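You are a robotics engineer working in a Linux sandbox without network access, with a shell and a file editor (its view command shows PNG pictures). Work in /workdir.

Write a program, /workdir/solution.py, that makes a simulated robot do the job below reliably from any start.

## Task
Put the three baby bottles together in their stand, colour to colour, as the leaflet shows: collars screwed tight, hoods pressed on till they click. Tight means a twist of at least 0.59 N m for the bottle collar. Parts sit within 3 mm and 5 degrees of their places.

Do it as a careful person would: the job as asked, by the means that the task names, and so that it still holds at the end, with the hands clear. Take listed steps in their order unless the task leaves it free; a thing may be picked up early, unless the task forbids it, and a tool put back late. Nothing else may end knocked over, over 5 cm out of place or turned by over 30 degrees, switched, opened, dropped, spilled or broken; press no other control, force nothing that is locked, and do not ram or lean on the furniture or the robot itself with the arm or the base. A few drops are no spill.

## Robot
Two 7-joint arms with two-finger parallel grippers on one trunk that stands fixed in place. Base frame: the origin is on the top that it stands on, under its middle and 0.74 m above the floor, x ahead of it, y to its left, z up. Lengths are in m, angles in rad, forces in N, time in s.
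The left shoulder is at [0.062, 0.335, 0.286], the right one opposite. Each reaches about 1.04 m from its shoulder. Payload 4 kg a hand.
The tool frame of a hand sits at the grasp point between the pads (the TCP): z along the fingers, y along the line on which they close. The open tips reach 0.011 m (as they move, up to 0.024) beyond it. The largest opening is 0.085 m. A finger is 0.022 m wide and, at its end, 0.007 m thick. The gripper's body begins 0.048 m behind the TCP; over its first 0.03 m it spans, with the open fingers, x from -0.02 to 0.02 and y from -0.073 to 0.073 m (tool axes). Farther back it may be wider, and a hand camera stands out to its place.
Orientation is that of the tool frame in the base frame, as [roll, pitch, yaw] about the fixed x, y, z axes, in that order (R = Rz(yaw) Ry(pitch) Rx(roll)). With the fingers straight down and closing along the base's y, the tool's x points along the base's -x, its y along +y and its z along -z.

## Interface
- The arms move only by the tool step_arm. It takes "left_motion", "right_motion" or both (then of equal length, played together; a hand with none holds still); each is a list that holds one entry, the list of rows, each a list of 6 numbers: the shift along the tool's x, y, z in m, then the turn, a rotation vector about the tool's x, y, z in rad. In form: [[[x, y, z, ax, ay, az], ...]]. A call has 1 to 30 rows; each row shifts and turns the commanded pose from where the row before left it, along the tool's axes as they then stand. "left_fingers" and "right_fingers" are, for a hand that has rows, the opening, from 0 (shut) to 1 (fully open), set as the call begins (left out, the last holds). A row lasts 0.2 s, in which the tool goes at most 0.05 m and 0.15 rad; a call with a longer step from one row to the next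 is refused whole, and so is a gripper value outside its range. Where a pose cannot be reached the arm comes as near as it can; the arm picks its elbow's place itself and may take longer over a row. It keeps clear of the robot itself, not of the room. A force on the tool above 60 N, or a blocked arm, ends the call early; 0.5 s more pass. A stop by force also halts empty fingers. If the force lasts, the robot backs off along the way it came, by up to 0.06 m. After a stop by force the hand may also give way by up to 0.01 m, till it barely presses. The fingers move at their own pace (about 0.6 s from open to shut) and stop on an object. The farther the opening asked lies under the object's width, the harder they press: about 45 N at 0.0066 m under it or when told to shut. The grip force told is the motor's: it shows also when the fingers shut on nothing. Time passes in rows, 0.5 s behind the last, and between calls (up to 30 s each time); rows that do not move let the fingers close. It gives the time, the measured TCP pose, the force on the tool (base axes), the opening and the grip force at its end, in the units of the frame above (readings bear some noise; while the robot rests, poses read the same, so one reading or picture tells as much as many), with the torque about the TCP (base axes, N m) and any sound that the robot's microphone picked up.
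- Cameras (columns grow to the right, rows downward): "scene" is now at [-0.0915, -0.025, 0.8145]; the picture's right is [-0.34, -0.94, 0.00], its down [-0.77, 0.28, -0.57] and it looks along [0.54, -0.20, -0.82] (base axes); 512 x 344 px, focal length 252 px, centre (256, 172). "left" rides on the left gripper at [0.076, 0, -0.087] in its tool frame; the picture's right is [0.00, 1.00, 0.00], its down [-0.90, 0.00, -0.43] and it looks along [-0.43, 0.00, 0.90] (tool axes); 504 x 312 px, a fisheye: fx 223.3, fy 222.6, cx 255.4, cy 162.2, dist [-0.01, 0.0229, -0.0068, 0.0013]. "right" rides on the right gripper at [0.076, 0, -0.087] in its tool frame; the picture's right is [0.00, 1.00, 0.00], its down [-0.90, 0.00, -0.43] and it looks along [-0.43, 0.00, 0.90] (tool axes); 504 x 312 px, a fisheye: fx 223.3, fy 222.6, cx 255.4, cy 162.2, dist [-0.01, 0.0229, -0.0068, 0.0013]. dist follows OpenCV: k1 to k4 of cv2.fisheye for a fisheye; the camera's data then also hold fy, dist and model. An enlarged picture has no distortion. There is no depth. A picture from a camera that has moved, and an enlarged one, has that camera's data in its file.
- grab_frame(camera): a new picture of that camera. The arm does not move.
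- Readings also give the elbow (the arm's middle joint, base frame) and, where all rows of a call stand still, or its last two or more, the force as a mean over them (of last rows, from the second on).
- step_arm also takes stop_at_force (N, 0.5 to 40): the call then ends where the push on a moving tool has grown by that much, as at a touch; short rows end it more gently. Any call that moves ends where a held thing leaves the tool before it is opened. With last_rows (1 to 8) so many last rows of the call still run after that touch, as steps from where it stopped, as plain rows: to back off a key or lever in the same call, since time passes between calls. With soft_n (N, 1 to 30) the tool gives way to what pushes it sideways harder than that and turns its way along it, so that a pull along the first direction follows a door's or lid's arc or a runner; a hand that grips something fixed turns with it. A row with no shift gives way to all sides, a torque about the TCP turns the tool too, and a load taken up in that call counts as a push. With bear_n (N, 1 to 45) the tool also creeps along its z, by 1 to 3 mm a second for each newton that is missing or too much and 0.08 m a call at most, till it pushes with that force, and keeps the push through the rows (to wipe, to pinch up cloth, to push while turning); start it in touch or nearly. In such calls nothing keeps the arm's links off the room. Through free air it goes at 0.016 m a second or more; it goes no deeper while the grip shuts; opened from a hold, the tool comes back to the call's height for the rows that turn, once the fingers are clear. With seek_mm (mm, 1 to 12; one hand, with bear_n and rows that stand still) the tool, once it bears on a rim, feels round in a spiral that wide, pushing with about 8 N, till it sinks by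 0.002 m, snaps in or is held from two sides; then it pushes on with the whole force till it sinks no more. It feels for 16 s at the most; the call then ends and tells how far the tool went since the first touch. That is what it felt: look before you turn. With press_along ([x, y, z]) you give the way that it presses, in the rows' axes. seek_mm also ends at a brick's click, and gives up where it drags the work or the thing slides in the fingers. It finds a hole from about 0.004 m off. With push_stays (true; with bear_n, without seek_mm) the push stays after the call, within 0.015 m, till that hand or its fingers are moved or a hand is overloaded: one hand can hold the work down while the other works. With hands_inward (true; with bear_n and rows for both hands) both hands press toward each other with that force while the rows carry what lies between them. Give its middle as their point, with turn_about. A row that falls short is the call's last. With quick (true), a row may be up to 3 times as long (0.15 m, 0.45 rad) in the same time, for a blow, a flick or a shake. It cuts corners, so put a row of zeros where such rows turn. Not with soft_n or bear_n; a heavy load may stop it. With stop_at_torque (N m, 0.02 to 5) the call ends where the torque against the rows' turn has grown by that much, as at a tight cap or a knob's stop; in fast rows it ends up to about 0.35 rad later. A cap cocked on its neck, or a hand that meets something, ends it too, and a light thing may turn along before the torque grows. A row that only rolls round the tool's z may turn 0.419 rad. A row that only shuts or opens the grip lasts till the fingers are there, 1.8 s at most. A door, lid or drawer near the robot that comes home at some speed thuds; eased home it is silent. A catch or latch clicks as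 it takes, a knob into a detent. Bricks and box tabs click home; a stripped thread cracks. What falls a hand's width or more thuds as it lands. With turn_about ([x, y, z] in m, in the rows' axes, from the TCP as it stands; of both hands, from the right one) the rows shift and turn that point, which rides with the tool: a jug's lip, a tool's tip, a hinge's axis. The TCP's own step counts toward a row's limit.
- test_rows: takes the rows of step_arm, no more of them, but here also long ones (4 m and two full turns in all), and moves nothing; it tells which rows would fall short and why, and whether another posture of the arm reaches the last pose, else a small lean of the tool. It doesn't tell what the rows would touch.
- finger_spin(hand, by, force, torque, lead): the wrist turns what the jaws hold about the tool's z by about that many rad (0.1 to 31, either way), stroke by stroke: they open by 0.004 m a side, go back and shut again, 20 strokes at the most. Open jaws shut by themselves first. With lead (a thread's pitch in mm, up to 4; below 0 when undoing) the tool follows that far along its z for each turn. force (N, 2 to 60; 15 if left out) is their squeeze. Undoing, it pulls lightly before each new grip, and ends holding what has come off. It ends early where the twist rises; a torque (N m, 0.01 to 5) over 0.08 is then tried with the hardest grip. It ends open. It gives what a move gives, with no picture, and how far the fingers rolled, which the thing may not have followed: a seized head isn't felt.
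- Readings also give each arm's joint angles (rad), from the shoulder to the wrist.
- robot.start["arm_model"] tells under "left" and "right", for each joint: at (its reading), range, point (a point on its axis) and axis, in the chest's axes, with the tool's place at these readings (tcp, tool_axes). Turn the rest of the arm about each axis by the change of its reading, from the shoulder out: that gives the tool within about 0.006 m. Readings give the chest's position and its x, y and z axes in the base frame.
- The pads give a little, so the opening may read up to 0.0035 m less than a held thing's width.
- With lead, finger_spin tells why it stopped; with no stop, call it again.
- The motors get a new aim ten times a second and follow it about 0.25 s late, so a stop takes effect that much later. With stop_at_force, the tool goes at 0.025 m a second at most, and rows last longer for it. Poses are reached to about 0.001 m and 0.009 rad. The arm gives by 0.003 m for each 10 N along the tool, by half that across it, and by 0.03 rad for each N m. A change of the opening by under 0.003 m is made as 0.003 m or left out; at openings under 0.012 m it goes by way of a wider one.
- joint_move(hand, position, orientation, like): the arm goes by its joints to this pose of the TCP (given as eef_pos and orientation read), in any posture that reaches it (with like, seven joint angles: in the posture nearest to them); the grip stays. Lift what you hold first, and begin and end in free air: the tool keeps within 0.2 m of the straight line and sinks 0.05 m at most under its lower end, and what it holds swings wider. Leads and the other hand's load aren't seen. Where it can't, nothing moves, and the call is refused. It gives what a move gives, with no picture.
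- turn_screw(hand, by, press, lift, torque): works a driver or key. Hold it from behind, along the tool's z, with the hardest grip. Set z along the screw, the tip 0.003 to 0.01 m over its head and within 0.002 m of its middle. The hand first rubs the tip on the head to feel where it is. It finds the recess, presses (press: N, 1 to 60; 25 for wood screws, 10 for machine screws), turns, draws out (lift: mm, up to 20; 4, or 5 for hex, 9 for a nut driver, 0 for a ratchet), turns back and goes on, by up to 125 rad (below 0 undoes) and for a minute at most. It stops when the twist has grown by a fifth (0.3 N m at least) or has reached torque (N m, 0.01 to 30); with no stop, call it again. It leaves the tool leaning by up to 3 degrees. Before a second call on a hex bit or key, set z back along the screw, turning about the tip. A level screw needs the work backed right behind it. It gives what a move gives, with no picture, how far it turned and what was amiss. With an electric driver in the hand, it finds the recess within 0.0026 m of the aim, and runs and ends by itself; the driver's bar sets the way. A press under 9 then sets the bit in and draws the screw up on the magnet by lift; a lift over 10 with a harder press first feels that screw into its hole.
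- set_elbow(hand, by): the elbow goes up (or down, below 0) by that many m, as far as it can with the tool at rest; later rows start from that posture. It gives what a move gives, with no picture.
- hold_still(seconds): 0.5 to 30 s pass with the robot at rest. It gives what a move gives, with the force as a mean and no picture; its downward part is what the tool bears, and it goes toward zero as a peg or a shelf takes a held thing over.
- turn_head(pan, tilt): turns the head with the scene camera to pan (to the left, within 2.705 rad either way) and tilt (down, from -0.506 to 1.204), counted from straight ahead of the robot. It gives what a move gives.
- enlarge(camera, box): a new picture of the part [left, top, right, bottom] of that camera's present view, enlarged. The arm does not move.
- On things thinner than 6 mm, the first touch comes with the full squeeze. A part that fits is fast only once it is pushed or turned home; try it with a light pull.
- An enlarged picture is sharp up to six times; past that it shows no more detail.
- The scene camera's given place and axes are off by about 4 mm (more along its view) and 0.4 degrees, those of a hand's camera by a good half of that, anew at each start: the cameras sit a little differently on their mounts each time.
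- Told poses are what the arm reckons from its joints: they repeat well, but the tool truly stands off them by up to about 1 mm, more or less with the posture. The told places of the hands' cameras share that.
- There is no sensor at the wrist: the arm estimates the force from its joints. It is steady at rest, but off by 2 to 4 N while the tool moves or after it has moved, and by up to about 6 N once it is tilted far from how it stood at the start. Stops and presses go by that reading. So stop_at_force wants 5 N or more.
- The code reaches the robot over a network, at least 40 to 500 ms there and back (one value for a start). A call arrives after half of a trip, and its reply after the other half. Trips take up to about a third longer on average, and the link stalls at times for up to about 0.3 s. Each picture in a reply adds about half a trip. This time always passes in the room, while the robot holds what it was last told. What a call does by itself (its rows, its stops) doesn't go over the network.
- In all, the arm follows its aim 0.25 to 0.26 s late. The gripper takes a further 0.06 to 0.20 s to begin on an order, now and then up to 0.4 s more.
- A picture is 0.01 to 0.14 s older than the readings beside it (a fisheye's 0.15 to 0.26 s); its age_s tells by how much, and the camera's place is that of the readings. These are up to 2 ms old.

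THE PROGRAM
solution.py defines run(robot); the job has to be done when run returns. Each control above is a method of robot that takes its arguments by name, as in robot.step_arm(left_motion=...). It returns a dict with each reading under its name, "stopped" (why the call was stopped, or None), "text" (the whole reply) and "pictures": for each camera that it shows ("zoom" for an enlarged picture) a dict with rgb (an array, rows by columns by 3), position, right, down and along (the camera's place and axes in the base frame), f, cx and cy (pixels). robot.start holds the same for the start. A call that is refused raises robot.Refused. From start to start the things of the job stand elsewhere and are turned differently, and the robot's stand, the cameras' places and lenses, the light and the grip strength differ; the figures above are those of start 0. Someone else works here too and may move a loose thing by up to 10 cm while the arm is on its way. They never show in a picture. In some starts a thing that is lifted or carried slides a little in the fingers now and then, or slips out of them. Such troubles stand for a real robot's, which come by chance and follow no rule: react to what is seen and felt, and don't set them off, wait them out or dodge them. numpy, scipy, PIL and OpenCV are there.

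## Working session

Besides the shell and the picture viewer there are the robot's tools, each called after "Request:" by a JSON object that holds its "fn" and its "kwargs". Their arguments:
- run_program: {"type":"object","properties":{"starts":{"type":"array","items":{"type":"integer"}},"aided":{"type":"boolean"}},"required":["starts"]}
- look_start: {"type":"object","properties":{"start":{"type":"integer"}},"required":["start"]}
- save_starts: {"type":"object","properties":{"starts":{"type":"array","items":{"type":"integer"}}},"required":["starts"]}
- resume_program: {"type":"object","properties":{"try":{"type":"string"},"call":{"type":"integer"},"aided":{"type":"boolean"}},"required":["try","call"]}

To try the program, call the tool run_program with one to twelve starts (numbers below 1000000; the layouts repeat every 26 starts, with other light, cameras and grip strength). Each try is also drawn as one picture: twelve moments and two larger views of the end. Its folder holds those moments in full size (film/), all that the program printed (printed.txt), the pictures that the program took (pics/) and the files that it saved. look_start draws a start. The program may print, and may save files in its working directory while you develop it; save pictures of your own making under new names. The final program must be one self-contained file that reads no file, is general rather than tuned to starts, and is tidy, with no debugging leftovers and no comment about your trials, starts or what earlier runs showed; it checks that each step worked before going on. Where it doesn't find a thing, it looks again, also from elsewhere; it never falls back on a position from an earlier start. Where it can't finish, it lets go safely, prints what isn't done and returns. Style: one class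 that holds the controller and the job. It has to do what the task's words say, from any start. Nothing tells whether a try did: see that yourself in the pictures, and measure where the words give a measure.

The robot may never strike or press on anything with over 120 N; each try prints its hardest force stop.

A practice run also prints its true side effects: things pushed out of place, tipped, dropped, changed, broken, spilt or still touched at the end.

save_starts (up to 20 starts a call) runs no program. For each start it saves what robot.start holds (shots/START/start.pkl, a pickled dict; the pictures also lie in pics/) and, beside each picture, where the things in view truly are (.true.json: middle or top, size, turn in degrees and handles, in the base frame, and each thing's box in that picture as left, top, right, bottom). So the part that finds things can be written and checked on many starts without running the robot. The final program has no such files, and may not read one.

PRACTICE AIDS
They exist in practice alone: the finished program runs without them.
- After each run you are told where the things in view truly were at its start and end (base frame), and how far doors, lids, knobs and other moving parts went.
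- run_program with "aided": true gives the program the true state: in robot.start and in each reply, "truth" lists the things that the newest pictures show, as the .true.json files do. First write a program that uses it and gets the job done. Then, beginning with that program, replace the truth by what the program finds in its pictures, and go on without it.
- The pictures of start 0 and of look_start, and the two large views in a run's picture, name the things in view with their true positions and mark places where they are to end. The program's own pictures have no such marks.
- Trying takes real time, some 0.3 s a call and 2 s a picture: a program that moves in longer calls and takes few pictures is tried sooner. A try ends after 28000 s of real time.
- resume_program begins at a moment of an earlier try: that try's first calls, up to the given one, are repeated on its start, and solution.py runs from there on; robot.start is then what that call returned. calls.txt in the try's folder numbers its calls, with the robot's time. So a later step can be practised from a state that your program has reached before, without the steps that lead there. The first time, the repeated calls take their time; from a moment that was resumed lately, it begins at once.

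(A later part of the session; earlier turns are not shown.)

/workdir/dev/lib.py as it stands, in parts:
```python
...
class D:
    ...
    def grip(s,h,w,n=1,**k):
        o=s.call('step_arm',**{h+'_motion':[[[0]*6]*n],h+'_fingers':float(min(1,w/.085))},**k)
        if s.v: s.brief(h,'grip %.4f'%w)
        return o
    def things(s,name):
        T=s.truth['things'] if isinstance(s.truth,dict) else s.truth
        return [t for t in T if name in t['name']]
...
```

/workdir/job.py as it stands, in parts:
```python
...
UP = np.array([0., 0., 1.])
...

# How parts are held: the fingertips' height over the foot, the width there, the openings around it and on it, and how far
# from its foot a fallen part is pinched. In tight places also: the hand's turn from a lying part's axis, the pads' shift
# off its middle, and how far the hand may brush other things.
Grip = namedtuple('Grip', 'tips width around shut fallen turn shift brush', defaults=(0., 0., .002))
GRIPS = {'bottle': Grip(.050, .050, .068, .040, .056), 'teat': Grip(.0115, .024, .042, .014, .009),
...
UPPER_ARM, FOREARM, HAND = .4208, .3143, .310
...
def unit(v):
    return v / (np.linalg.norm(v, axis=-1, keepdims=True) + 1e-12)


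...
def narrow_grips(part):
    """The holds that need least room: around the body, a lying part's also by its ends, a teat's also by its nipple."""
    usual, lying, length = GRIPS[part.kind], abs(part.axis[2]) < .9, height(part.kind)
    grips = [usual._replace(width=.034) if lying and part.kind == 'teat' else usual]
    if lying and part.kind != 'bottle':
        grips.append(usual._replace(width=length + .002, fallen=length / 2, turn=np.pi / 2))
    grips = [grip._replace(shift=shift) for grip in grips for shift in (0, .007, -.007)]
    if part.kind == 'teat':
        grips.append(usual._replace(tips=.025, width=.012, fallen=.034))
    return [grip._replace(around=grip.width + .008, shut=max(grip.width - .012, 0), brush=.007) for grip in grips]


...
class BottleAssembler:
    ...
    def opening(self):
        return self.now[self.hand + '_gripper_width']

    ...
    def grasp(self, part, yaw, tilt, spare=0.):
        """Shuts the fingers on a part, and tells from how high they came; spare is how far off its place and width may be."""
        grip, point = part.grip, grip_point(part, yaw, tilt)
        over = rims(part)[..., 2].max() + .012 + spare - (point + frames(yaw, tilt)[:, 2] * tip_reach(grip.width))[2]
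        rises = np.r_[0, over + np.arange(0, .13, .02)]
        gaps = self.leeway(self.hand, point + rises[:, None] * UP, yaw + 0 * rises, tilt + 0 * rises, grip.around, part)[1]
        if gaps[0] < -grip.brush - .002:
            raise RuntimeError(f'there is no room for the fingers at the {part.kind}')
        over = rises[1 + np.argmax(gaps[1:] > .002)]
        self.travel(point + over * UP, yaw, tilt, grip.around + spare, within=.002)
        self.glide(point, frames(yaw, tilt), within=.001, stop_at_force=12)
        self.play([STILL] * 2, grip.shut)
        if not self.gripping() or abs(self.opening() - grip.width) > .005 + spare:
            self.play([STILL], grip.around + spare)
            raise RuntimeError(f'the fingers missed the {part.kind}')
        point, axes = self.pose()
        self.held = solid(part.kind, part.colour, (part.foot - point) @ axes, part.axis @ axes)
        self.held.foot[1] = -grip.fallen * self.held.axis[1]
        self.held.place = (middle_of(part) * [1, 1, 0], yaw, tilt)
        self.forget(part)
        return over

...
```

```bash
cd /workdir && grep -n "blocked" runs/0[23]*/log.txt | cut -c1-330; cat > dev/t_elb2.py <<'E'
import sys; sys.path.insert(0,'/workdir')
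from job import *
f,lo,hi=sys.argv[1],int(sys.argv[2]),int(sys.argv[3])
for l in open(f):
    w=l.split()
    if w[1]!='s' or not lo<=int(w[0])<=hi: continue
    a=np.array(w[3:],float); sh,p,R,el=a[:3],a[3:6],a[6:15].reshape(3,3),a[15:18]
    wrist=p-HAND*R[:,2]; line=unit(wrist-sh); up=unit(UP-line*line[2]); lat=np.cross(up,line)
    e=el-sh; sw=np.arctan2(e@lat,e@up)
    print(w[0],w[2],'sh',sh.round(2),'tcp',p.round(2),'wrist',wrist.round(2),'el',el.round(2),'lean %.2f swing %.2f'%(R[:,2]@lat,sw))
E
```

```text
runs/022_start49/log.txt:526:  #457 sr10 bear=45 p(700.8 -78.4 187.3) y0.37 t0.21 F(-1 0 3) T(0.26 -0.25 0.11) w0.0 g31 stops so far: 1 stopped in row 10 (right hand): the arm was blocked; the com
runs/022_start49/log.txt:550:  #469 sr10 bear=45 p(701.6 -78.4 187.1) y0.37 t0.20 F(-1 -0 3) T(0.06 -0.01 0.01) w0.0 g32 stops so far: 2 stopped in row 10 (right hand): the arm was blocked; the com
runs/022_start49/log.txt:574:  #481 sr10 bear=45 p(702.3 -78.6 187.2) y0.37 t0.21 F(0 -1 4) T(0.06 0.33 0.01) w0.0 g32 stops so far: 3 stopped in row 10 (right hand): the arm was blocked; the com
runs/022_start49/log.txt:598:  #493 sr10 bear=45 p(702.2 -78.1 187.3) y0.37 t0.21 F(-1 -0 3) T(0.18 -0.05 0.20) w0.0 g32 stops so far: 4 stopped in row 10 (right hand): the arm was blocked; the com
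runs/023_start62/log.txt:586:  #519 sr10 bear=45 p(805.0 -133.7 184.2) y0.26 t0.47 F(0 -1 4) T(-0.05 0.24 0.11) w0.0 g30 heard: snap stops so far: 1 stopped in row 10 (right hand): the arm was blocked; the com
runs/025_start98/log.txt:183:  #168 sl13 forc=7 p(540.6 274.9 129.5) y-0.12 t0.93 F(0 -0 -0) T(0.12 0.17 0.01) w23.1 g40 the left upper arm leant on something, up to 75 N hardest press of base, trunk or arm so far: 34 N stopped in row 3 (left hand): the arm was blocked; the commanded pose is now the measured 
runs/032_start201/log.txt:735:  #816 sl29 fing=62 p(189.1 -118.6 163.2) y-2.29 t0.89 F(2 -2 -2) T(-0.06 0.38 -0.39) w62.5 g0 the left upper arm leant on something, up to 48 N hardest press of base, trunk or arm so far: 47 N stopped in row 27 (left hand): the arm was blocked (upper arm on something outside); the c
runs/032_start201/log.txt:736:== recover RuntimeError('a move was stopped: stopped in row 27 (left hand): the arm was blocked (upper arm on something outside); the commanded pose is now the measured one')
runs/033_start322/log.txt:504:  #455 sr17 bear=26 torq=0.95 p(785.0 -136.3 120.2) y0.32 t0.59 F(2 -2 2) T(0.28 0.09 0.19) w47.6 g41 stopped in row 17 (right hand): the arm was blocked; the commanded pose is now the measure
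runs/033_start322/log.txt:521:  #468 sr2 bear=28 p(787.6 -138.9 118.8) y0.81 t0.57 F(1 -1 2) T(0.05 0.13 0.02) w47.6 g42 stopped in row 2 (right hand): the arm was blocked; the commanded pose is now the measured
runs/033_start322/log.txt:560:  #503 sr2 bear=28 p(787.2 -138.7 119.7) y0.80 t0.57 F(1 -0 2) T(-0.03 -0.09 -0.12) w47.6 g42 stopped in row 2 (right hand): the arm was blocked; the commanded pose is now the measured
runs/033_start322/log.txt:581:  #520 sr2 bear=30 p(789.9 -136.2 118.9) y0.82 t0.56 F(1 -2 2) T(-0.09 0.13 -0.14) w46.4 g42 stopped in row 2 (right hand): the arm was blocked; the commanded pose is now the measured
runs/033_start322/log.txt:599:  #534 sr2 bear=30 p(791.5 -136.8 118.0) y0.81 t0.57 F(1 -1 2) T(-0.08 -0.08 -0.03) w47.6 g42 stopped in row 2 (right hand): the arm was blocked; the commanded pose is now the measured
runs/033_start322/log.txt:605:  #540 sr17 bear=30 torq=0.82 p(789.4 -134.6 116.7) y0.32 t0.65 F(-0 -3 2) T(0.10 -0.16 0.21) w47.6 g41 stopped in row 17 (right hand): the arm was blocked; the commanded pose is now the measure
runs/033_start322/log.txt:617:  #548 sr2 bear=32 p(792.7 -137.5 118.2) y0.82 t0.57 F(1 -1 2) T(-0.09 0.13 0.17) w48.0 g42 stopped in row 2 (right hand): the arm was blocked; the commanded pose is now the measured
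runs/033_start322/log.txt:623:  #554 sr2 bear=32 p(792.4 -137.9 117.1) y0.80 t0.62 F(1 -1 4) T(-0.25 0.16 -0.08) w48.0 g42 stopped in row 2 (right hand): the arm was blocked; the commanded pose is now the measured
runs/033_start322/log.txt:751:  #668 sr10 bear=45 p(800.2 -131.7 184.8) y0.27 t0.46 F(-2 -2 3) T(-0.10 -0.23 0.09) w0.0 g32 heard: snap stopped in row 10 (right hand): the arm was blocked; the commanded pose is now the measure
runs/037_start404/log.txt:680:  #980 sl25 fing=42 p(919.0 361.0 199.5) y-0.20 t0.64 F(-1 -0 1) T(0.04 -0.13 -0.14) w42.5 g0 the left forearm leant on something, up to 26 N stopped in row 22 (left hand): the arm was blocked; the commanded pose is now the measured
runs/037_start404/log.txt:681:== recover RuntimeError('a move was stopped: stopped in row 22 (left hand): the arm was blocked; the commanded pose is now the measured one')
runs/038_start413/log.txt:735:  #641 sr10 bear=45 p(709.2 -76.1 185.0) y0.37 t0.17 F(-2 -0 0) T(0.04 0.01 0.02) w0.0 g31 heard: snap stopped in row 10 (right hand): the arm was blocked; the commanded pose is now the measure
```

```bash
cd /workdir && sed -n 470,660p runs/033_start322/log.txt | cut -c1-175 | sed 's/stopped in row/ST/; s/(right hand): //; s/the commanded pose.*//' | head -120; cat runs/033_start322/printed.txt | cut -c1-600
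```

```text
  #423 sr9 bear=24 torq=0.22 p(798.1 -131.8 123.3) y0.07 t0.45 F(-1 -1 0) T(0.02 -0.10 0.06) w47.2 g42 ST 6 the torque grew by the amount asked; the 
  #424 sr1 fing=58 p(798.7 -131.2 122.3) y0.07 t0.45 F(-0 -2 -1) T(0.16 -0.32 0.01) w58.0 g0
  #425 sr13  p(796.3 -136.1 123.1) y0.83 t0.42 F(-0 -2 0) T(0.07 -0.08 0.01) w58.0 g0
  #426 sr2 fing=30 p(796.3 -136.0 123.2) y0.83 t0.42 F(-0 -2 0) T(0.08 -0.07 -0.03) w47.6 g42
  #427 sr4 bear=24 p(798.8 -135.4 122.9) y0.83 t0.44 F(-6 -2 20) T(0.14 0.19 0.03) w47.6 g42
  #428 sr9 bear=24 torq=0.22 p(797.5 -131.2 122.8) y0.14 t0.45 F(-2 -2 1) T(0.01 -0.03 0.17) w47.6 g42 ST 7 the torque grew by the amount asked; the 
  #429 sr1 fing=58 p(797.6 -131.4 121.5) y0.14 t0.45 F(-0 -2 -1) T(0.16 -0.21 0.19) w58.0 g0
  #430 sr13  p(797.1 -136.1 123.1) y0.83 t0.42 F(-1 -1 0) T(-0.23 -0.21 -0.14) w58.0 g0
  #431 sr2 fing=30 p(797.2 -136.1 123.4) y0.82 t0.42 F(-1 -1 0) T(-0.18 -0.26 -0.12) w46.4 g42
  #432 sr4 bear=24 p(798.0 -136.1 122.9) y0.83 t0.43 F(-7 -4 21) T(0.06 0.06 -0.09) w46.4 g42
  #433 sr9 bear=24 torq=0.22 p(797.5 -133.7 123.1) y0.38 t0.43 F(1 -3 0) T(-0.11 -0.08 0.03) w46.0 g42 ST 4 the torque grew by the amount asked; the 
  #434 sr1 fing=58 p(797.4 -133.5 121.5) y0.38 t0.43 F(1 -2 0) T(-0.03 -0.14 0.10) w58.4 g0
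  #435 sr13  p(796.9 -135.9 122.0) y0.82 t0.42 F(1 -2 0) T(0.01 -0.07 0.00) w58.4 g0
  #436 sr2 fing=30 p(796.9 -135.8 123.3) y0.82 t0.42 F(-0 -2 0) T(0.04 -0.16 -0.08) w46.8 g42
  #437 sr4 bear=24 p(799.1 -135.6 123.1) y0.83 t0.44 F(-9 -4 21) T(0.47 0.10 -0.09) w46.8 g42
  #438 sr9 bear=24 torq=0.22 p(798.2 -133.8 122.9) y0.36 t0.45 F(-2 -2 2) T(-0.24 0.00 -0.02) w46.8 g42 ST 4 the torque grew by the amount asked; the
  #439 sr1 fing=58 p(798.7 -132.8 121.7) y0.36 t0.45 F(-1 -1 1) T(-0.04 -0.17 -0.02) w58.8 g0
  #440 sr13  p(795.9 -136.7 122.1) y0.83 t0.42 F(0 -1 0) T(-0.16 -0.10 -0.07) w58.8 g0
  #441 sr3  p(797.1 -135.7 121.4) y0.82 t0.42 F(-1 -2 0) T(0.07 -0.20 -0.16) w58.8 g0
  #442 sr2 fing=30 p(797.1 -135.7 121.7) y0.82 t0.42 F(-1 -2 1) T(0.04 -0.18 -0.16) w47.2 g42
  #443 sr4 bear=24 p(799.8 -135.3 121.5) y0.83 t0.44 F(-7 -2 21) T(0.08 0.15 -0.04) w47.2 g42
  #444 sr9 bear=24 torq=0.22 p(798.6 -134.4 121.5) y0.50 t0.44 F(-2 -1 3) T(-0.34 0.02 0.02) w47.2 g42 ST 3 the torque grew by the amount asked; the 
  #445 sr1 fing=58 p(798.8 -133.6 120.5) y0.50 t0.44 F(-1 -1 -0) T(-0.01 -0.30 -0.03) w58.0 g0
  REL
== tighten 26 tilt 0.42
  #446 sr13  p(796.8 -136.2 121.6) y0.82 t0.42 F(-1 -2 -0) T(0.01 -0.21 0.07) w58.0 g0
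  #447 sr2 fing=30 p(796.9 -136.3 121.9) y0.82 t0.42 F(-1 -2 0) T(0.03 -0.19 0.07) w47.6 g41
  #448 sr4 bear=26 p(799.4 -135.4 121.5) y0.82 t0.44 F(-7 -3 22) T(0.18 0.18 0.00) w47.6 g42
  #449 sr6 bear=26 p(791.9 -136.2 119.9) y0.81 t0.55 F(1 0 24) T(0.29 0.34 -0.10) w47.6 g42
  #450 sr2 bear=26 p(791.4 -136.3 119.9) y0.81 t0.55 F(3 1 25) T(0.34 0.22 -0.11) w47.6 g42
  #451 sr2 bear=26 p(790.7 -136.4 120.0) y0.81 t0.56 F(4 1 24) T(0.41 -0.13 -0.16) w47.6 g42
  #452 sr2 bear=26 p(789.8 -136.8 120.1) y0.81 t0.57 F(7 -0 24) T(0.60 -0.24 -0.05) w47.6 g42
  #453 sr2 bear=26 p(789.0 -137.0 120.0) y0.81 t0.57 F(8 0 25) T(0.64 -0.30 -0.04) w47.6 g42
  #454 sr2 bear=26 p(788.3 -137.8 120.3) y0.81 t0.57 F(10 1 25) T(0.61 -0.29 -0.01) w47.6 g42
  #455 sr17 bear=26 torq=0.95 p(785.0 -136.3 120.2) y0.32 t0.59 F(2 -2 2) T(0.28 0.09 0.19) w47.6 g41 ST 17 the arm was blocked; 
  #456 sr1 fing=56 p(784.1 -136.2 119.0) y0.32 t0.59 F(0 -2 -0) T(0.18 -0.11 0.00) w56.4 g0
  #457 sr4  p(796.0 -133.2 121.2) y0.32 t0.42 F(-1 -1 -0) T(0.06 -0.25 0.07) w56.4 g0
  tight False
  REL
  REL
== tighten 28 tilt 0.42
  #458 sr13  p(796.5 -136.6 122.2) y0.82 t0.42 F(-0 -1 0) T(-0.04 -0.12 -0.13) w56.4 g0
  #459 sr3  p(796.8 -135.9 120.2) y0.82 t0.42 F(-0 -1 0) T(-0.04 0.04 0.05) w56.4 g0
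  #460 sr2 fing=30 p(796.8 -135.9 120.4) y0.82 t0.42 F(-0 -2 1) T(-0.01 0.07 0.03) w47.6 g41
  #461 sr4 bear=28 p(798.6 -135.6 120.0) y0.82 t0.43 F(-9 -5 24) T(0.24 0.27 0.03) w47.6 g42
  #462 sr6 bear=28 p(792.9 -135.7 118.4) y0.82 t0.54 F(1 -1 25) T(0.40 0.26 -0.02) w47.6 g42
  #463 sr2 bear=28 p(791.9 -136.4 118.2) y0.81 t0.55 F(2 -1 27) T(0.45 0.18 -0.11) w47.6 g42
  #464 sr2 bear=28 p(791.5 -136.5 118.5) y0.81 t0.55 F(3 -0 27) T(0.49 0.01 -0.09) w47.6 g42
  #465 sr2 bear=28 p(790.4 -136.9 118.5) y0.81 t0.56 F(6 0 27) T(0.36 -0.25 -0.08) w47.6 g42
  #466 sr2 bear=28 p(789.2 -137.6 118.7) y0.81 t0.56 F(8 1 27) T(0.33 -0.20 -0.11) w47.6 g42
  #467 sr2 bear=28 p(788.1 -138.4 118.6) y0.81 t0.56 F(10 1 27) T(0.34 -0.12 -0.10) w47.6 g42
  #468 sr2 bear=28 p(787.6 -138.9 118.8) y0.81 t0.57 F(1 -1 2) T(0.05 0.13 0.02) w47.6 g42 ST 2 the arm was blocked; 
  #469 sr2 bear=28 p(787.6 -138.2 118.6) y0.81 t0.57 F(0 -2 14) T(0.28 0.21 0.05) w47.6 g42
  #470 sr2 bear=28 p(788.3 -137.3 118.4) y0.81 t0.59 F(-0 -2 22) T(0.41 0.13 0.14) w47.6 g42
  #471 sr17 bear=28 torq=0.92 p(788.2 -134.9 117.2) y0.31 t0.63 F(4 -2 27) T(0.22 -0.44 0.16) w47.6 g42
  #472 sr4 bear=28 p(800.1 -131.4 116.8) y0.31 t0.62 F(-15 -5 31) T(0.19 -0.42 0.08) w47.6 g42
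  #473 sr4 bear=5 p(799.6 -131.6 116.9) y0.31 t0.60 F(-0 -1 8) T(0.13 -0.28 0.18) w47.6 g42
  #474 sr1 fing=56 p(799.2 -131.7 116.5) y0.31 t0.60 F(-0 -2 -0) T(0.01 -0.10 0.07) w56.0 g0
  #475 sr4  p(793.9 -134.6 113.6) y0.31 t0.41 F(-0 -0 0) T(-0.20 -0.11 -0.02) w56.0 g0
  #476 sr3  p(795.0 -133.4 120.5) y0.32 t0.42 F(-0 -1 1) T(-0.28 -0.13 -0.25) w56.0 g0
  tight False
  REL
  #477 sr13  p(796.7 -136.3 121.6) y0.82 t0.42 F(1 -2 0) T(0.18 0.05 0.10) w56.0 g0
  #478 sr2 fing=30 p(796.7 -136.3 121.7) y0.82 t0.42 F(1 -2 0) T(0.19 0.06 0.09) w47.2 g42
  #479 sr4 bear=24 p(799.1 -135.4 121.9) y0.82 t0.43 F(-6 -3 20) T(0.31 0.09 0.10) w47.2 g42
  #480 sr9 bear=24 torq=0.22 p(798.5 -128.9 120.4) y-0.43 t0.46 F(-6 -3 25) T(-0.01 -0.25 0.22) w47.2 g42
  #481 sr4 bear=5 p(797.2 -129.3 120.4) y-0.43 t0.44 F(2 -1 7) T(0.39 -0.32 0.31) w47.2 g42
  #482 sr1 fing=58 p(797.0 -129.3 120.2) y-0.43 t0.44 F(0 -3 0) T(0.25 -0.12 0.34) w58.0 g0
  #483 sr13  p(794.1 -138.8 114.1) y0.82 t0.40 F(-1 -2 0) T(-0.04 -0.13 -0.25) w58.0 g0
  #484 sr3  p(796.6 -135.6 120.6) y0.82 t0.42 F(-1 -0 -0) T(-0.26 -0.13 0.04) w58.0 g0
  #485 sr2 fing=30 p(796.6 -135.6 120.7) y0.82 t0.42 F(-1 -0 0) T(-0.27 -0.11 0.04) w47.6 g42
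  #486 sr4 bear=24 p(799.0 -135.8 120.3) y0.82 t0.44 F(-8 -4 21) T(0.20 0.23 0.03) w47.6 g42
  #487 sr9 bear=24 torq=0.22 p(797.7 -134.1 120.1) y0.50 t0.45 F(-0 -2 1) T(-0.18 -0.07 0.05) w47.6 g42 ST 4 the torque grew by the amount asked; the
  #488 sr1 fing=58 p(797.7 -134.1 119.4) y0.50 t0.45 F(-0 -2 -0) T(0.17 -0.09 0.16) w58.4 g0
  #489 sr13  p(797.1 -136.3 120.5) y0.82 t0.42 F(1 -1 0) T(-0.19 0.08 -0.01) w58.4 g0
  #490 sr2 fing=30 p(797.1 -136.2 120.9) y0.82 t0.42 F(1 -1 1) T(-0.20 0.06 -0.03) w47.2 g42
  #491 sr4 bear=24 p(799.2 -136.0 120.4) y0.83 t0.44 F(-7 -3 21) T(0.07 0.19 0.12) w47.2 g41
  #492 sr9 bear=24 torq=0.22 p(799.4 -136.1 120.1) y0.77 t0.44 F(-2 -2 2) T(-0.10 -0.07 -0.05) w47.2 g42 ST 2 the torque grew by the amount asked; th
  #493 sr1 fing=58 p(799.1 -135.8 119.0) y0.77 t0.44 F(-1 -3 1) T(0.09 -0.12 0.00) w57.6 g0
  REL
== tighten 28 tilt 0.42
  #494 sr13  p(796.8 -135.8 120.7) y0.81 t0.42 F(-0 -1 0) T(0.03 0.00 -0.05) w57.6 g0
  #495 sr2 fing=30 p(796.9 -136.0 121.2) y0.82 t0.42 F(-1 -2 1) T(0.09 -0.14 0.01) w47.6 g42
  #496 sr4 bear=28 p(799.9 -135.6 120.7) y0.83 t0.44 F(-7 -5 23) T(0.27 0.06 0.18) w47.2 g42
  #497 sr6 bear=28 p(792.5 -136.1 119.0) y0.81 t0.55 F(2 -1 25) T(0.36 0.24 -0.05) w47.6 g42
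  #498 sr2 bear=28 p(791.8 -136.2 119.3) y0.81 t0.56 F(3 -0 28) T(0.33 0.14 -0.10) w47.6 g42
  #499 sr2 bear=28 p(791.0 -136.5 119.1) y0.81 t0.56 F(5 -0 27) T(0.36 -0.09 -0.11) w47.6 g42
  #500 sr2 bear=28 p(790.3 -137.0 119.5) y0.81 t0.56 F(6 0 26) T(0.25 -0.10 -0.08) w47.6 g42
  #501 sr2 bear=28 p(789.3 -137.7 119.5) y0.81 t0.57 F(9 1 26) T(0.31 -0.23 -0.16) w47.6 g42
  #502 sr2 bear=28 p(788.1 -138.3 119.5) y0.81 t0.57 F(10 1 26) T(0.03 -0.34 -0.08) w47.6 g42
  #503 sr2 bear=28 p(787.2 -138.7 119.7) y0.80 t0.57 F(1 -0 2) T(-0.03 -0.09 -0.12) w47.6 g42 ST 2 the arm was blocked; 
  #504 sr2 bear=28 p(787.2 -138.0 119.6) y0.80 t0.58 F(-1 -1 13) T(0.13 0.09 -0.05) w47.2 g42
  #505 sr2 bear=28 p(787.7 -137.1 119.4) y0.80 t0.59 F(-1 -2 22) T(0.30 0.22 0.05) w47.2 g42
  #506 sr17 bear=28 torq=0.9 p(788.8 -134.0 117.0) y0.32 t0.65 F(5 -2 26) T(0.38 -0.48 0.46) w46.8 g42
  #507 sr4 bear=28 p(799.0 -130.9 116.9) y0.30 t0.63 F(-16 -4 34) T(0.23 -0.26 -0.28) w46.8 g42
  #508 sr4 bear=5 p(800.1 -130.4 117.3) y0.31 t0.62 F(0 0 7) T(0.23 -0.67 0.02) w46.8 g42
  #509 sr1 fing=56 p(799.9 -130.3 117.1) y0.31 t0.62 F(-1 -1 -0) T(-0.04 -0.32 0.06) w56.4 g0
  #510 sr4  p(792.6 -136.2 112.2) y0.31 t0.39 F(-0 -1 -0) T(-0.06 0.07 0.05) w56.4 g0
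  #511 sr3  p(794.8 -132.9 120.6) y0.31 t0.42 F(-0 -3 -1) T(0.24 -0.13 0.18) w56.4 g0
  tight False
  REL
  REL
== tighten 30 tilt 0.42
  #512 sr13  p(796.6 -137.0 120.1) y0.82 t0.43 F(-1 -2 0) T(-0.04 -0.06 0.03) w56.4 g0
  #513 sr3  p(797.2 -136.0 119.6) y0.83 t0.42 F(0 -2 1) T(0.10 -0.07 0.01) w56.4 g0
  #514 sr2 fing=30 p(797.3 -136.1 119.9) y0.83 t0.42 F(0 -3 2) T(0.12 -0.05 0.00) w46.4 g42
  #515 sr4 bear=30 p(799.7 -135.0 119.9) y0.83 t0.43 F(-8 -4 24) T(0.33 0.27 -0.01) w46.4 g42
  #516 sr6 bear=30 p(792.7 -135.5 118.4) y0.82 t0.54 F(-0 -0 27) T(0.33 0.28 -0.07) w46.4 g42
  #517 sr2 bear=30 p(792.3 -135.5 118.6) y0.82 t0.55 F(0 -0 28) T(0.44 0.06 -0.14) w46.4 g41
  #518 sr2 bear=30 p(791.2 -135.8 118.8) y0.82 t0.55 F(3 1 29) T(0.48 0.14 -0.17) w46.4 g42
  #519 sr2 bear=30 p(790.2 -136.0 118.7) y0.82 t0.56 F(6 1 28) T(0.47 -0.12 -0.15) w46.4 g42
  #520 sr2 bear=30 p(789.9 -136.2 118.9) y0.82 t0.56 F(1 -2 2) T(-0.09 0.13 -0.14) w46.4 g42 ST 2 the arm was blocked; 
  #521 sr2 bear=30 p(789.7 -136.5 118.9) y0.82 t0.57 F(-1 -2 15) T(-0.10 0.44 -0.12) w46.4 g42
  #522 sr2 bear=30 p(790.3 -135.7 118.6) y0.82 t0.58 F(-2 -1 23) T(0.07 0.32 -0.18) w46.4 g41
  #523 sr2 bear=30 p(790.0 -135.7 118.5) y0.81 t0.59 F(-1 -0 27) T(0.01 0.21 -0.16) w46.4 g42
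  #524 sr2 bear=30 p(789.4 -135.8 118.3) y0.81 t0.60 F(0 -0 28) T(0.15 0.12 -0.15) w46.4 g42
  #525 sr17 bear=30 torq=0.85 p(789.3 -134.7 117.5) y0.46 t0.64 F(-0 -1 2) T(-0.02 -0.16 0.13) w46.4 g42 ST 14 the torque grew by the amount asked; t
  #526 sr1 fing=56 p(789.1 -134.7 116.2) y0.46 t0.64 F(-1 -3 0) T(0.04 -0.13 0.16) w56.4 g0
  #527 sr4  p(795.5 -134.1 120.9) y0.46 t0.42 F(-1 -2 1) T(-0.07 0.05 -0.09) w56.0 g0
  tight True
Beginning the step anew: a move was stopped: stopped in row 4 (right hand): the held thing left the tool; the commanded pose is now the measured one.
Beginning the step anew: a move was stopped: stopped in row 7 (right hand): the held thing left the tool; the commanded pose is now the measured one.
All three bottles are put together.
real 1727s ['a move was stopped: stopped in row 4 (ri@106', 'teat slid -3', '-++', '-+-+', '---+-+', 'a move was stopped: stopped in row 7 (ri@614']
```

```bash
cd /workdir && python dev/t_elb2.py runs/037_start404/elbow.txt 965 982; grep "== search" runs/037_start404/log.txt | tail -1 | cut -c1-250; sed -n 672,681p runs/037_start404/log.txt | cut -c1-150; grep "== search" runs/025_start98/log.txt runs/032_start201/log.txt | cut -c1-220 | sed -n '1p;$p'; ls runs/025_start98 runs/032_start201
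```

```text
967 left sh [0.06 0.34 0.29] tcp [ 0.27 -0.27  0.09] wrist [ 0.27 -0.27  0.4 ] el [0.28 0.03 0.49] lean 0.00 swing 0.67
969 left sh [0.06 0.34 0.29] tcp [ 0.34 -0.29  0.11] wrist [ 0.34 -0.29  0.42] el [0.29 0.02 0.46] lean -0.00 swing 0.70
971 left sh [0.06 0.34 0.29] tcp [ 0.28 -0.28  0.09] wrist [ 0.28 -0.28  0.4 ] el [0.23 0.02 0.51] lean 0.00 swing 0.32
973 left sh [0.06 0.34 0.29] tcp [ 0.26 -0.21  0.11] wrist [ 0.26 -0.21  0.42] el [0.22 0.06 0.57] lean 0.00 swing 0.29
975 left sh [0.06 0.34 0.29] tcp [ 0.28 -0.27  0.09] wrist [ 0.28 -0.27  0.4 ] el [ 0.16 -0.    0.52] lean -0.00 swing -0.13
977 left sh [0.06 0.34 0.29] tcp [ 0.24 -0.32  0.11] wrist [ 0.24 -0.32  0.42] el [ 0.14 -0.03  0.49] lean 0.00 swing -0.14
979 left sh [0.06 0.34 0.29] tcp [0.33 0.16 0.47] wrist [0.33 0.16 0.78] el [0.07 0.33 0.71] lean -0.00 swing -0.00
980 left sh [0.06 0.34 0.29] tcp [0.92 0.36 0.2 ] wrist [0.74 0.4  0.45] el [0.43 0.36 0.49] lean -0.17 swing -0.07
981 left sh [0.06 0.34 0.29] tcp [0.92 0.36 0.2 ] wrist [0.74 0.4  0.45] el [0.43 0.36 0.49] lean -0.17 swing -0.06
982 left sh [0.06 0.34 0.29] tcp [0.92 0.36 0.23] wrist [0.74 0.4  0.48] el [0.42 0.36 0.49] lean -0.17 swing -0.06
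== search False leaflet [0.6092 0.0647 0.2684] holes {'pink': '(497 -141)', 'blue': '(588 -139)', 'green': '(662 -143)'}
  #975 sl19 fing=85 p(281.4 -266.5 85.5) y0.98 t-0.00 F(-2 -0 1) T(0.09 -0.23 -0.24) w85.3 g0
  FIT53@976 loc p collar(279 -275) s0.89 v1.00 err(1.6 -2.3) dz0.0 tilt0 e0.76
  #977 sl4 fing=85 p(243.9 -320.2 106.7) y0.97 t0.00 F(-1 0 -1) T(0.08 -0.11 -0.17) w85.3 g0
  FIT54@978 loc p collar(280 -275) s0.92 v1.00 err(2.5 -1.6) dz0.0 tilt0 e0.85
  mount (-0.4 -2.1 2.9 2.6 0.2 -3.2)
== confirm a teat(954 401) lean112 h-99 -0.16 0.7
== go_ready
  #979 sl18  p(330.3 159.5 466.9) y-0.56 t-0.00 F(-0 -1 -0) T(0.17 0.04 -0.16) w85.3 g0
  #980 sl25 fing=42 p(919.0 361.0 199.5) y-0.20 t0.64 F(-1 -0 1) T(0.04 -0.13 -0.14) w42.5 g0 the left forearm leant on something, up to 26 N stopped 
== recover RuntimeError('a move was stopped: stopped in row 22 (left hand): the arm was blocked; the commanded pose is now the measured one')
runs/025_start98/log.txt:== search True leaflet [0.4791 0.5822 1.0104] holes {'pink': '(619 500)', 'blue': '(564 439)', 'green': '(508 377)'}
runs/032_start201/log.txt:== search True leaflet [ 0.6041 -0.3099 -0.7536] holes {'pink': '(336 -303)', 'blue': '(390 -361)', 'green': '(453 -424)'}
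runs/025_start98:
calls.txt
film
film.png
fits.pkl
log.txt
pics
printed.txt
solution.py

runs/032_start201:
calls.txt
film
film.png
fits.pkl
log.txt
pics
printed.txt
solution.py
```

```bash
cd /workdir && python - <<'E'
s=open('job.py').read()
def rep(a,b):
    global s
    assert s.count(a)==1,(s.count(a),a); s=s.replace(a,b)
rep("""# How parts are held: the fingertips' height over the foot, the width there, the openings around it and on it, and how far
# from its foot a fallen part is pinched. In tight places also: the hand's turn from a lying part's axis, the pads' shift
# off its middle, and how far the hand may brush other things.
Grip = namedtuple('Grip', 'tips width around shut fallen turn shift brush', defaults=(0., 0., .002))""",
"""# How parts are held: the fingertips' height over the foot, the width there, the openings around it and on it, and how far
# from its foot a fallen part is pinched. In tight places also: the hand's turn from a lying part's axis, the pads' shift
# off its middle, how far the hand may brush other things, and how far the width may be off.
Grip = namedtuple('Grip', 'tips width around shut fallen turn shift brush slack', defaults=(0., 0., .002, .005))""")
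rep("shut=max(grip.width - .012, 0), brush=.007) for grip in grips]","shut=max(grip.width - .014, 0), brush=.007, slack=.008)\n            for grip in grips]")
rep("abs(self.opening() - grip.width) > .005 + spare","abs(self.opening() - grip.width) > grip.slack + spare")
open('job.py','w').write(s)
E
awk 'length>125{print FILENAME":"NR": "length}' job.py | wc -l; awk 'length>125{print NR": "$0}' job.py
```

```text
28
141:         blocks.append(np.array(list(product((-.0122, .0122), (side * (a - .001), side * (a + .016)), (tip + .0012, tip - .04)))))
188:     return [(*(thing.foot + thing.axis * share * height(thing.kind))[:2], COLUMNS[thing.kind][0][0], rims(thing)[..., 2].max())
298:                 area, gap = cv2.intersectConvexConvex(*np.float32(to_canvas(circles(BORES[thing.kind], thing.foot, thing.axis))))
362:     sides = np.array([circles([(r + d, z) for r, z in edges], thing.foot, thing.axis).reshape(-1, 3) for d in (-.0004, .0004)])
541:         return outside(abs((points - middle) @ line) - STAND[0] / 2, abs((points - middle) @ np.cross(line, UP)) - STAND[1] / 2,
598:             points = np.vstack([circles([marks[t.kind]], t.foot - hole, UP)[0, ::3] for t in self.pile(colour) if t.colour == colour])
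608:         room = np.min([self.distance(hand, spots + .01 * UP, part if part.foot[2] < .06 else None) for hand in HANDS], axis=0)
644:         links = [wrist + (elbow - wrist) * s for s in (.25, .5, .75, 1)] + [elbow + (shoulder - elbow) * s for s in (.25, .5)]
662:             gaps.append(outside(np.hypot(points[..., :1] - x, points[..., 1:2] - y) - r, points[..., 2:] - top).min(-1) - .002)
689:         reach, gap = np.min([self.leeway(hand, point + z * UP, bearing + roll, tilt, opening, part) for z in (0, rise)], axis=0)
732:                     plans.append(Thing(cost=costs.min() + last + self.switch_cost(hand), hand=hand, grip=part.grip, spare=.012,
741:             places = [(spot, *self.effort(hand, resting(part.kind, part.colour, spot), .07, .08, WIDE_TILTS)) for spot in spots]
743:                 takes, take = self.effort(hand, solid(part.kind, part.colour, part.foot, part.axis, grip), grip.around, .12, WIDE_TILTS)
748:                                        take=takes[yaw], tilt=WIDE_TILTS[a], place=(spot, gives[give[a].argmin()], WIDE_TILTS[a])))
826:         harm = sum(np.maximum(np.minimum(m[:, [0, -1]].min(1) - .002, floor) - m.min(1), 0) for m, floor in ((gap, .008), (reach, 0)))
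904:         return {**lens, 'position': point + axes @ lens['position'], **{k: axes @ lens[k] for k in ('right', 'down', 'along')}}
944:         shifts = np.array(list(product((0, .02, -.02, .04, -.04, .065, -.065, .09, -.09, .12, -.12), (0, .06, -.06), (0, .03, .07, .11))))
946:         reach, gap = self.leeway(self.hand, points, np.full(len(points), yaw), np.full(len(points), tilt), opening, carrying=True)
959:             cost += 4 * (1 - (drawn * free).sum() / (drawn.sum() + 1)) + 2 * max(np.arccos(min(sight @ camera['along'], 1)) - .35, 0)
1018:             worth = usable.sum() - 8 * abs(tilt) + 2 * (top.kind in ('ring', 'collar')) + 4 * self.setbacks * self.dice.random()
1050:         fit = match(self.close_up([was], .014), was.colour, lambda x: [solid(was.kind, was.colour, was.foot + x * was.axis, was.axis)],
1079:             hidden += [sheet_points(self.leaflet, np.array([a, a + .25] * 2), np.array([0, 0, 1, 1.])) for a in np.arange(4) / 4]
1110:                 yield self.look_from(hand, self.bearing(hand, middle) + side + .2 * self.setbacks * self.dice.normal(), far, tilt)
1149:         """Shuts the fingers on a part, and tells from how high they came; spare is how far off its place and width may be."""
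1272:             spot = self.aim_at_hole(colour, hover, yaw, tilt) * [1, 1, 0] + .0017 * (attempt > 1) * level(yaw + attempt * np.pi / 2)
1276:             self.glide(over + (top + .012) * UP, axes, via=[(np.r_[over[:2], self.pose()[0][2]], axes)], within=.002, step=.02)
1347:         """Leans the bottle until it wedges in its hole and can't spin, and twists the collar; tells if it bore the torque."""
1466:                 if part.kind not in parts and part.colour in (colour, 'amber') and apart(part, self.seat(part.kind, colour)) < .035:
```

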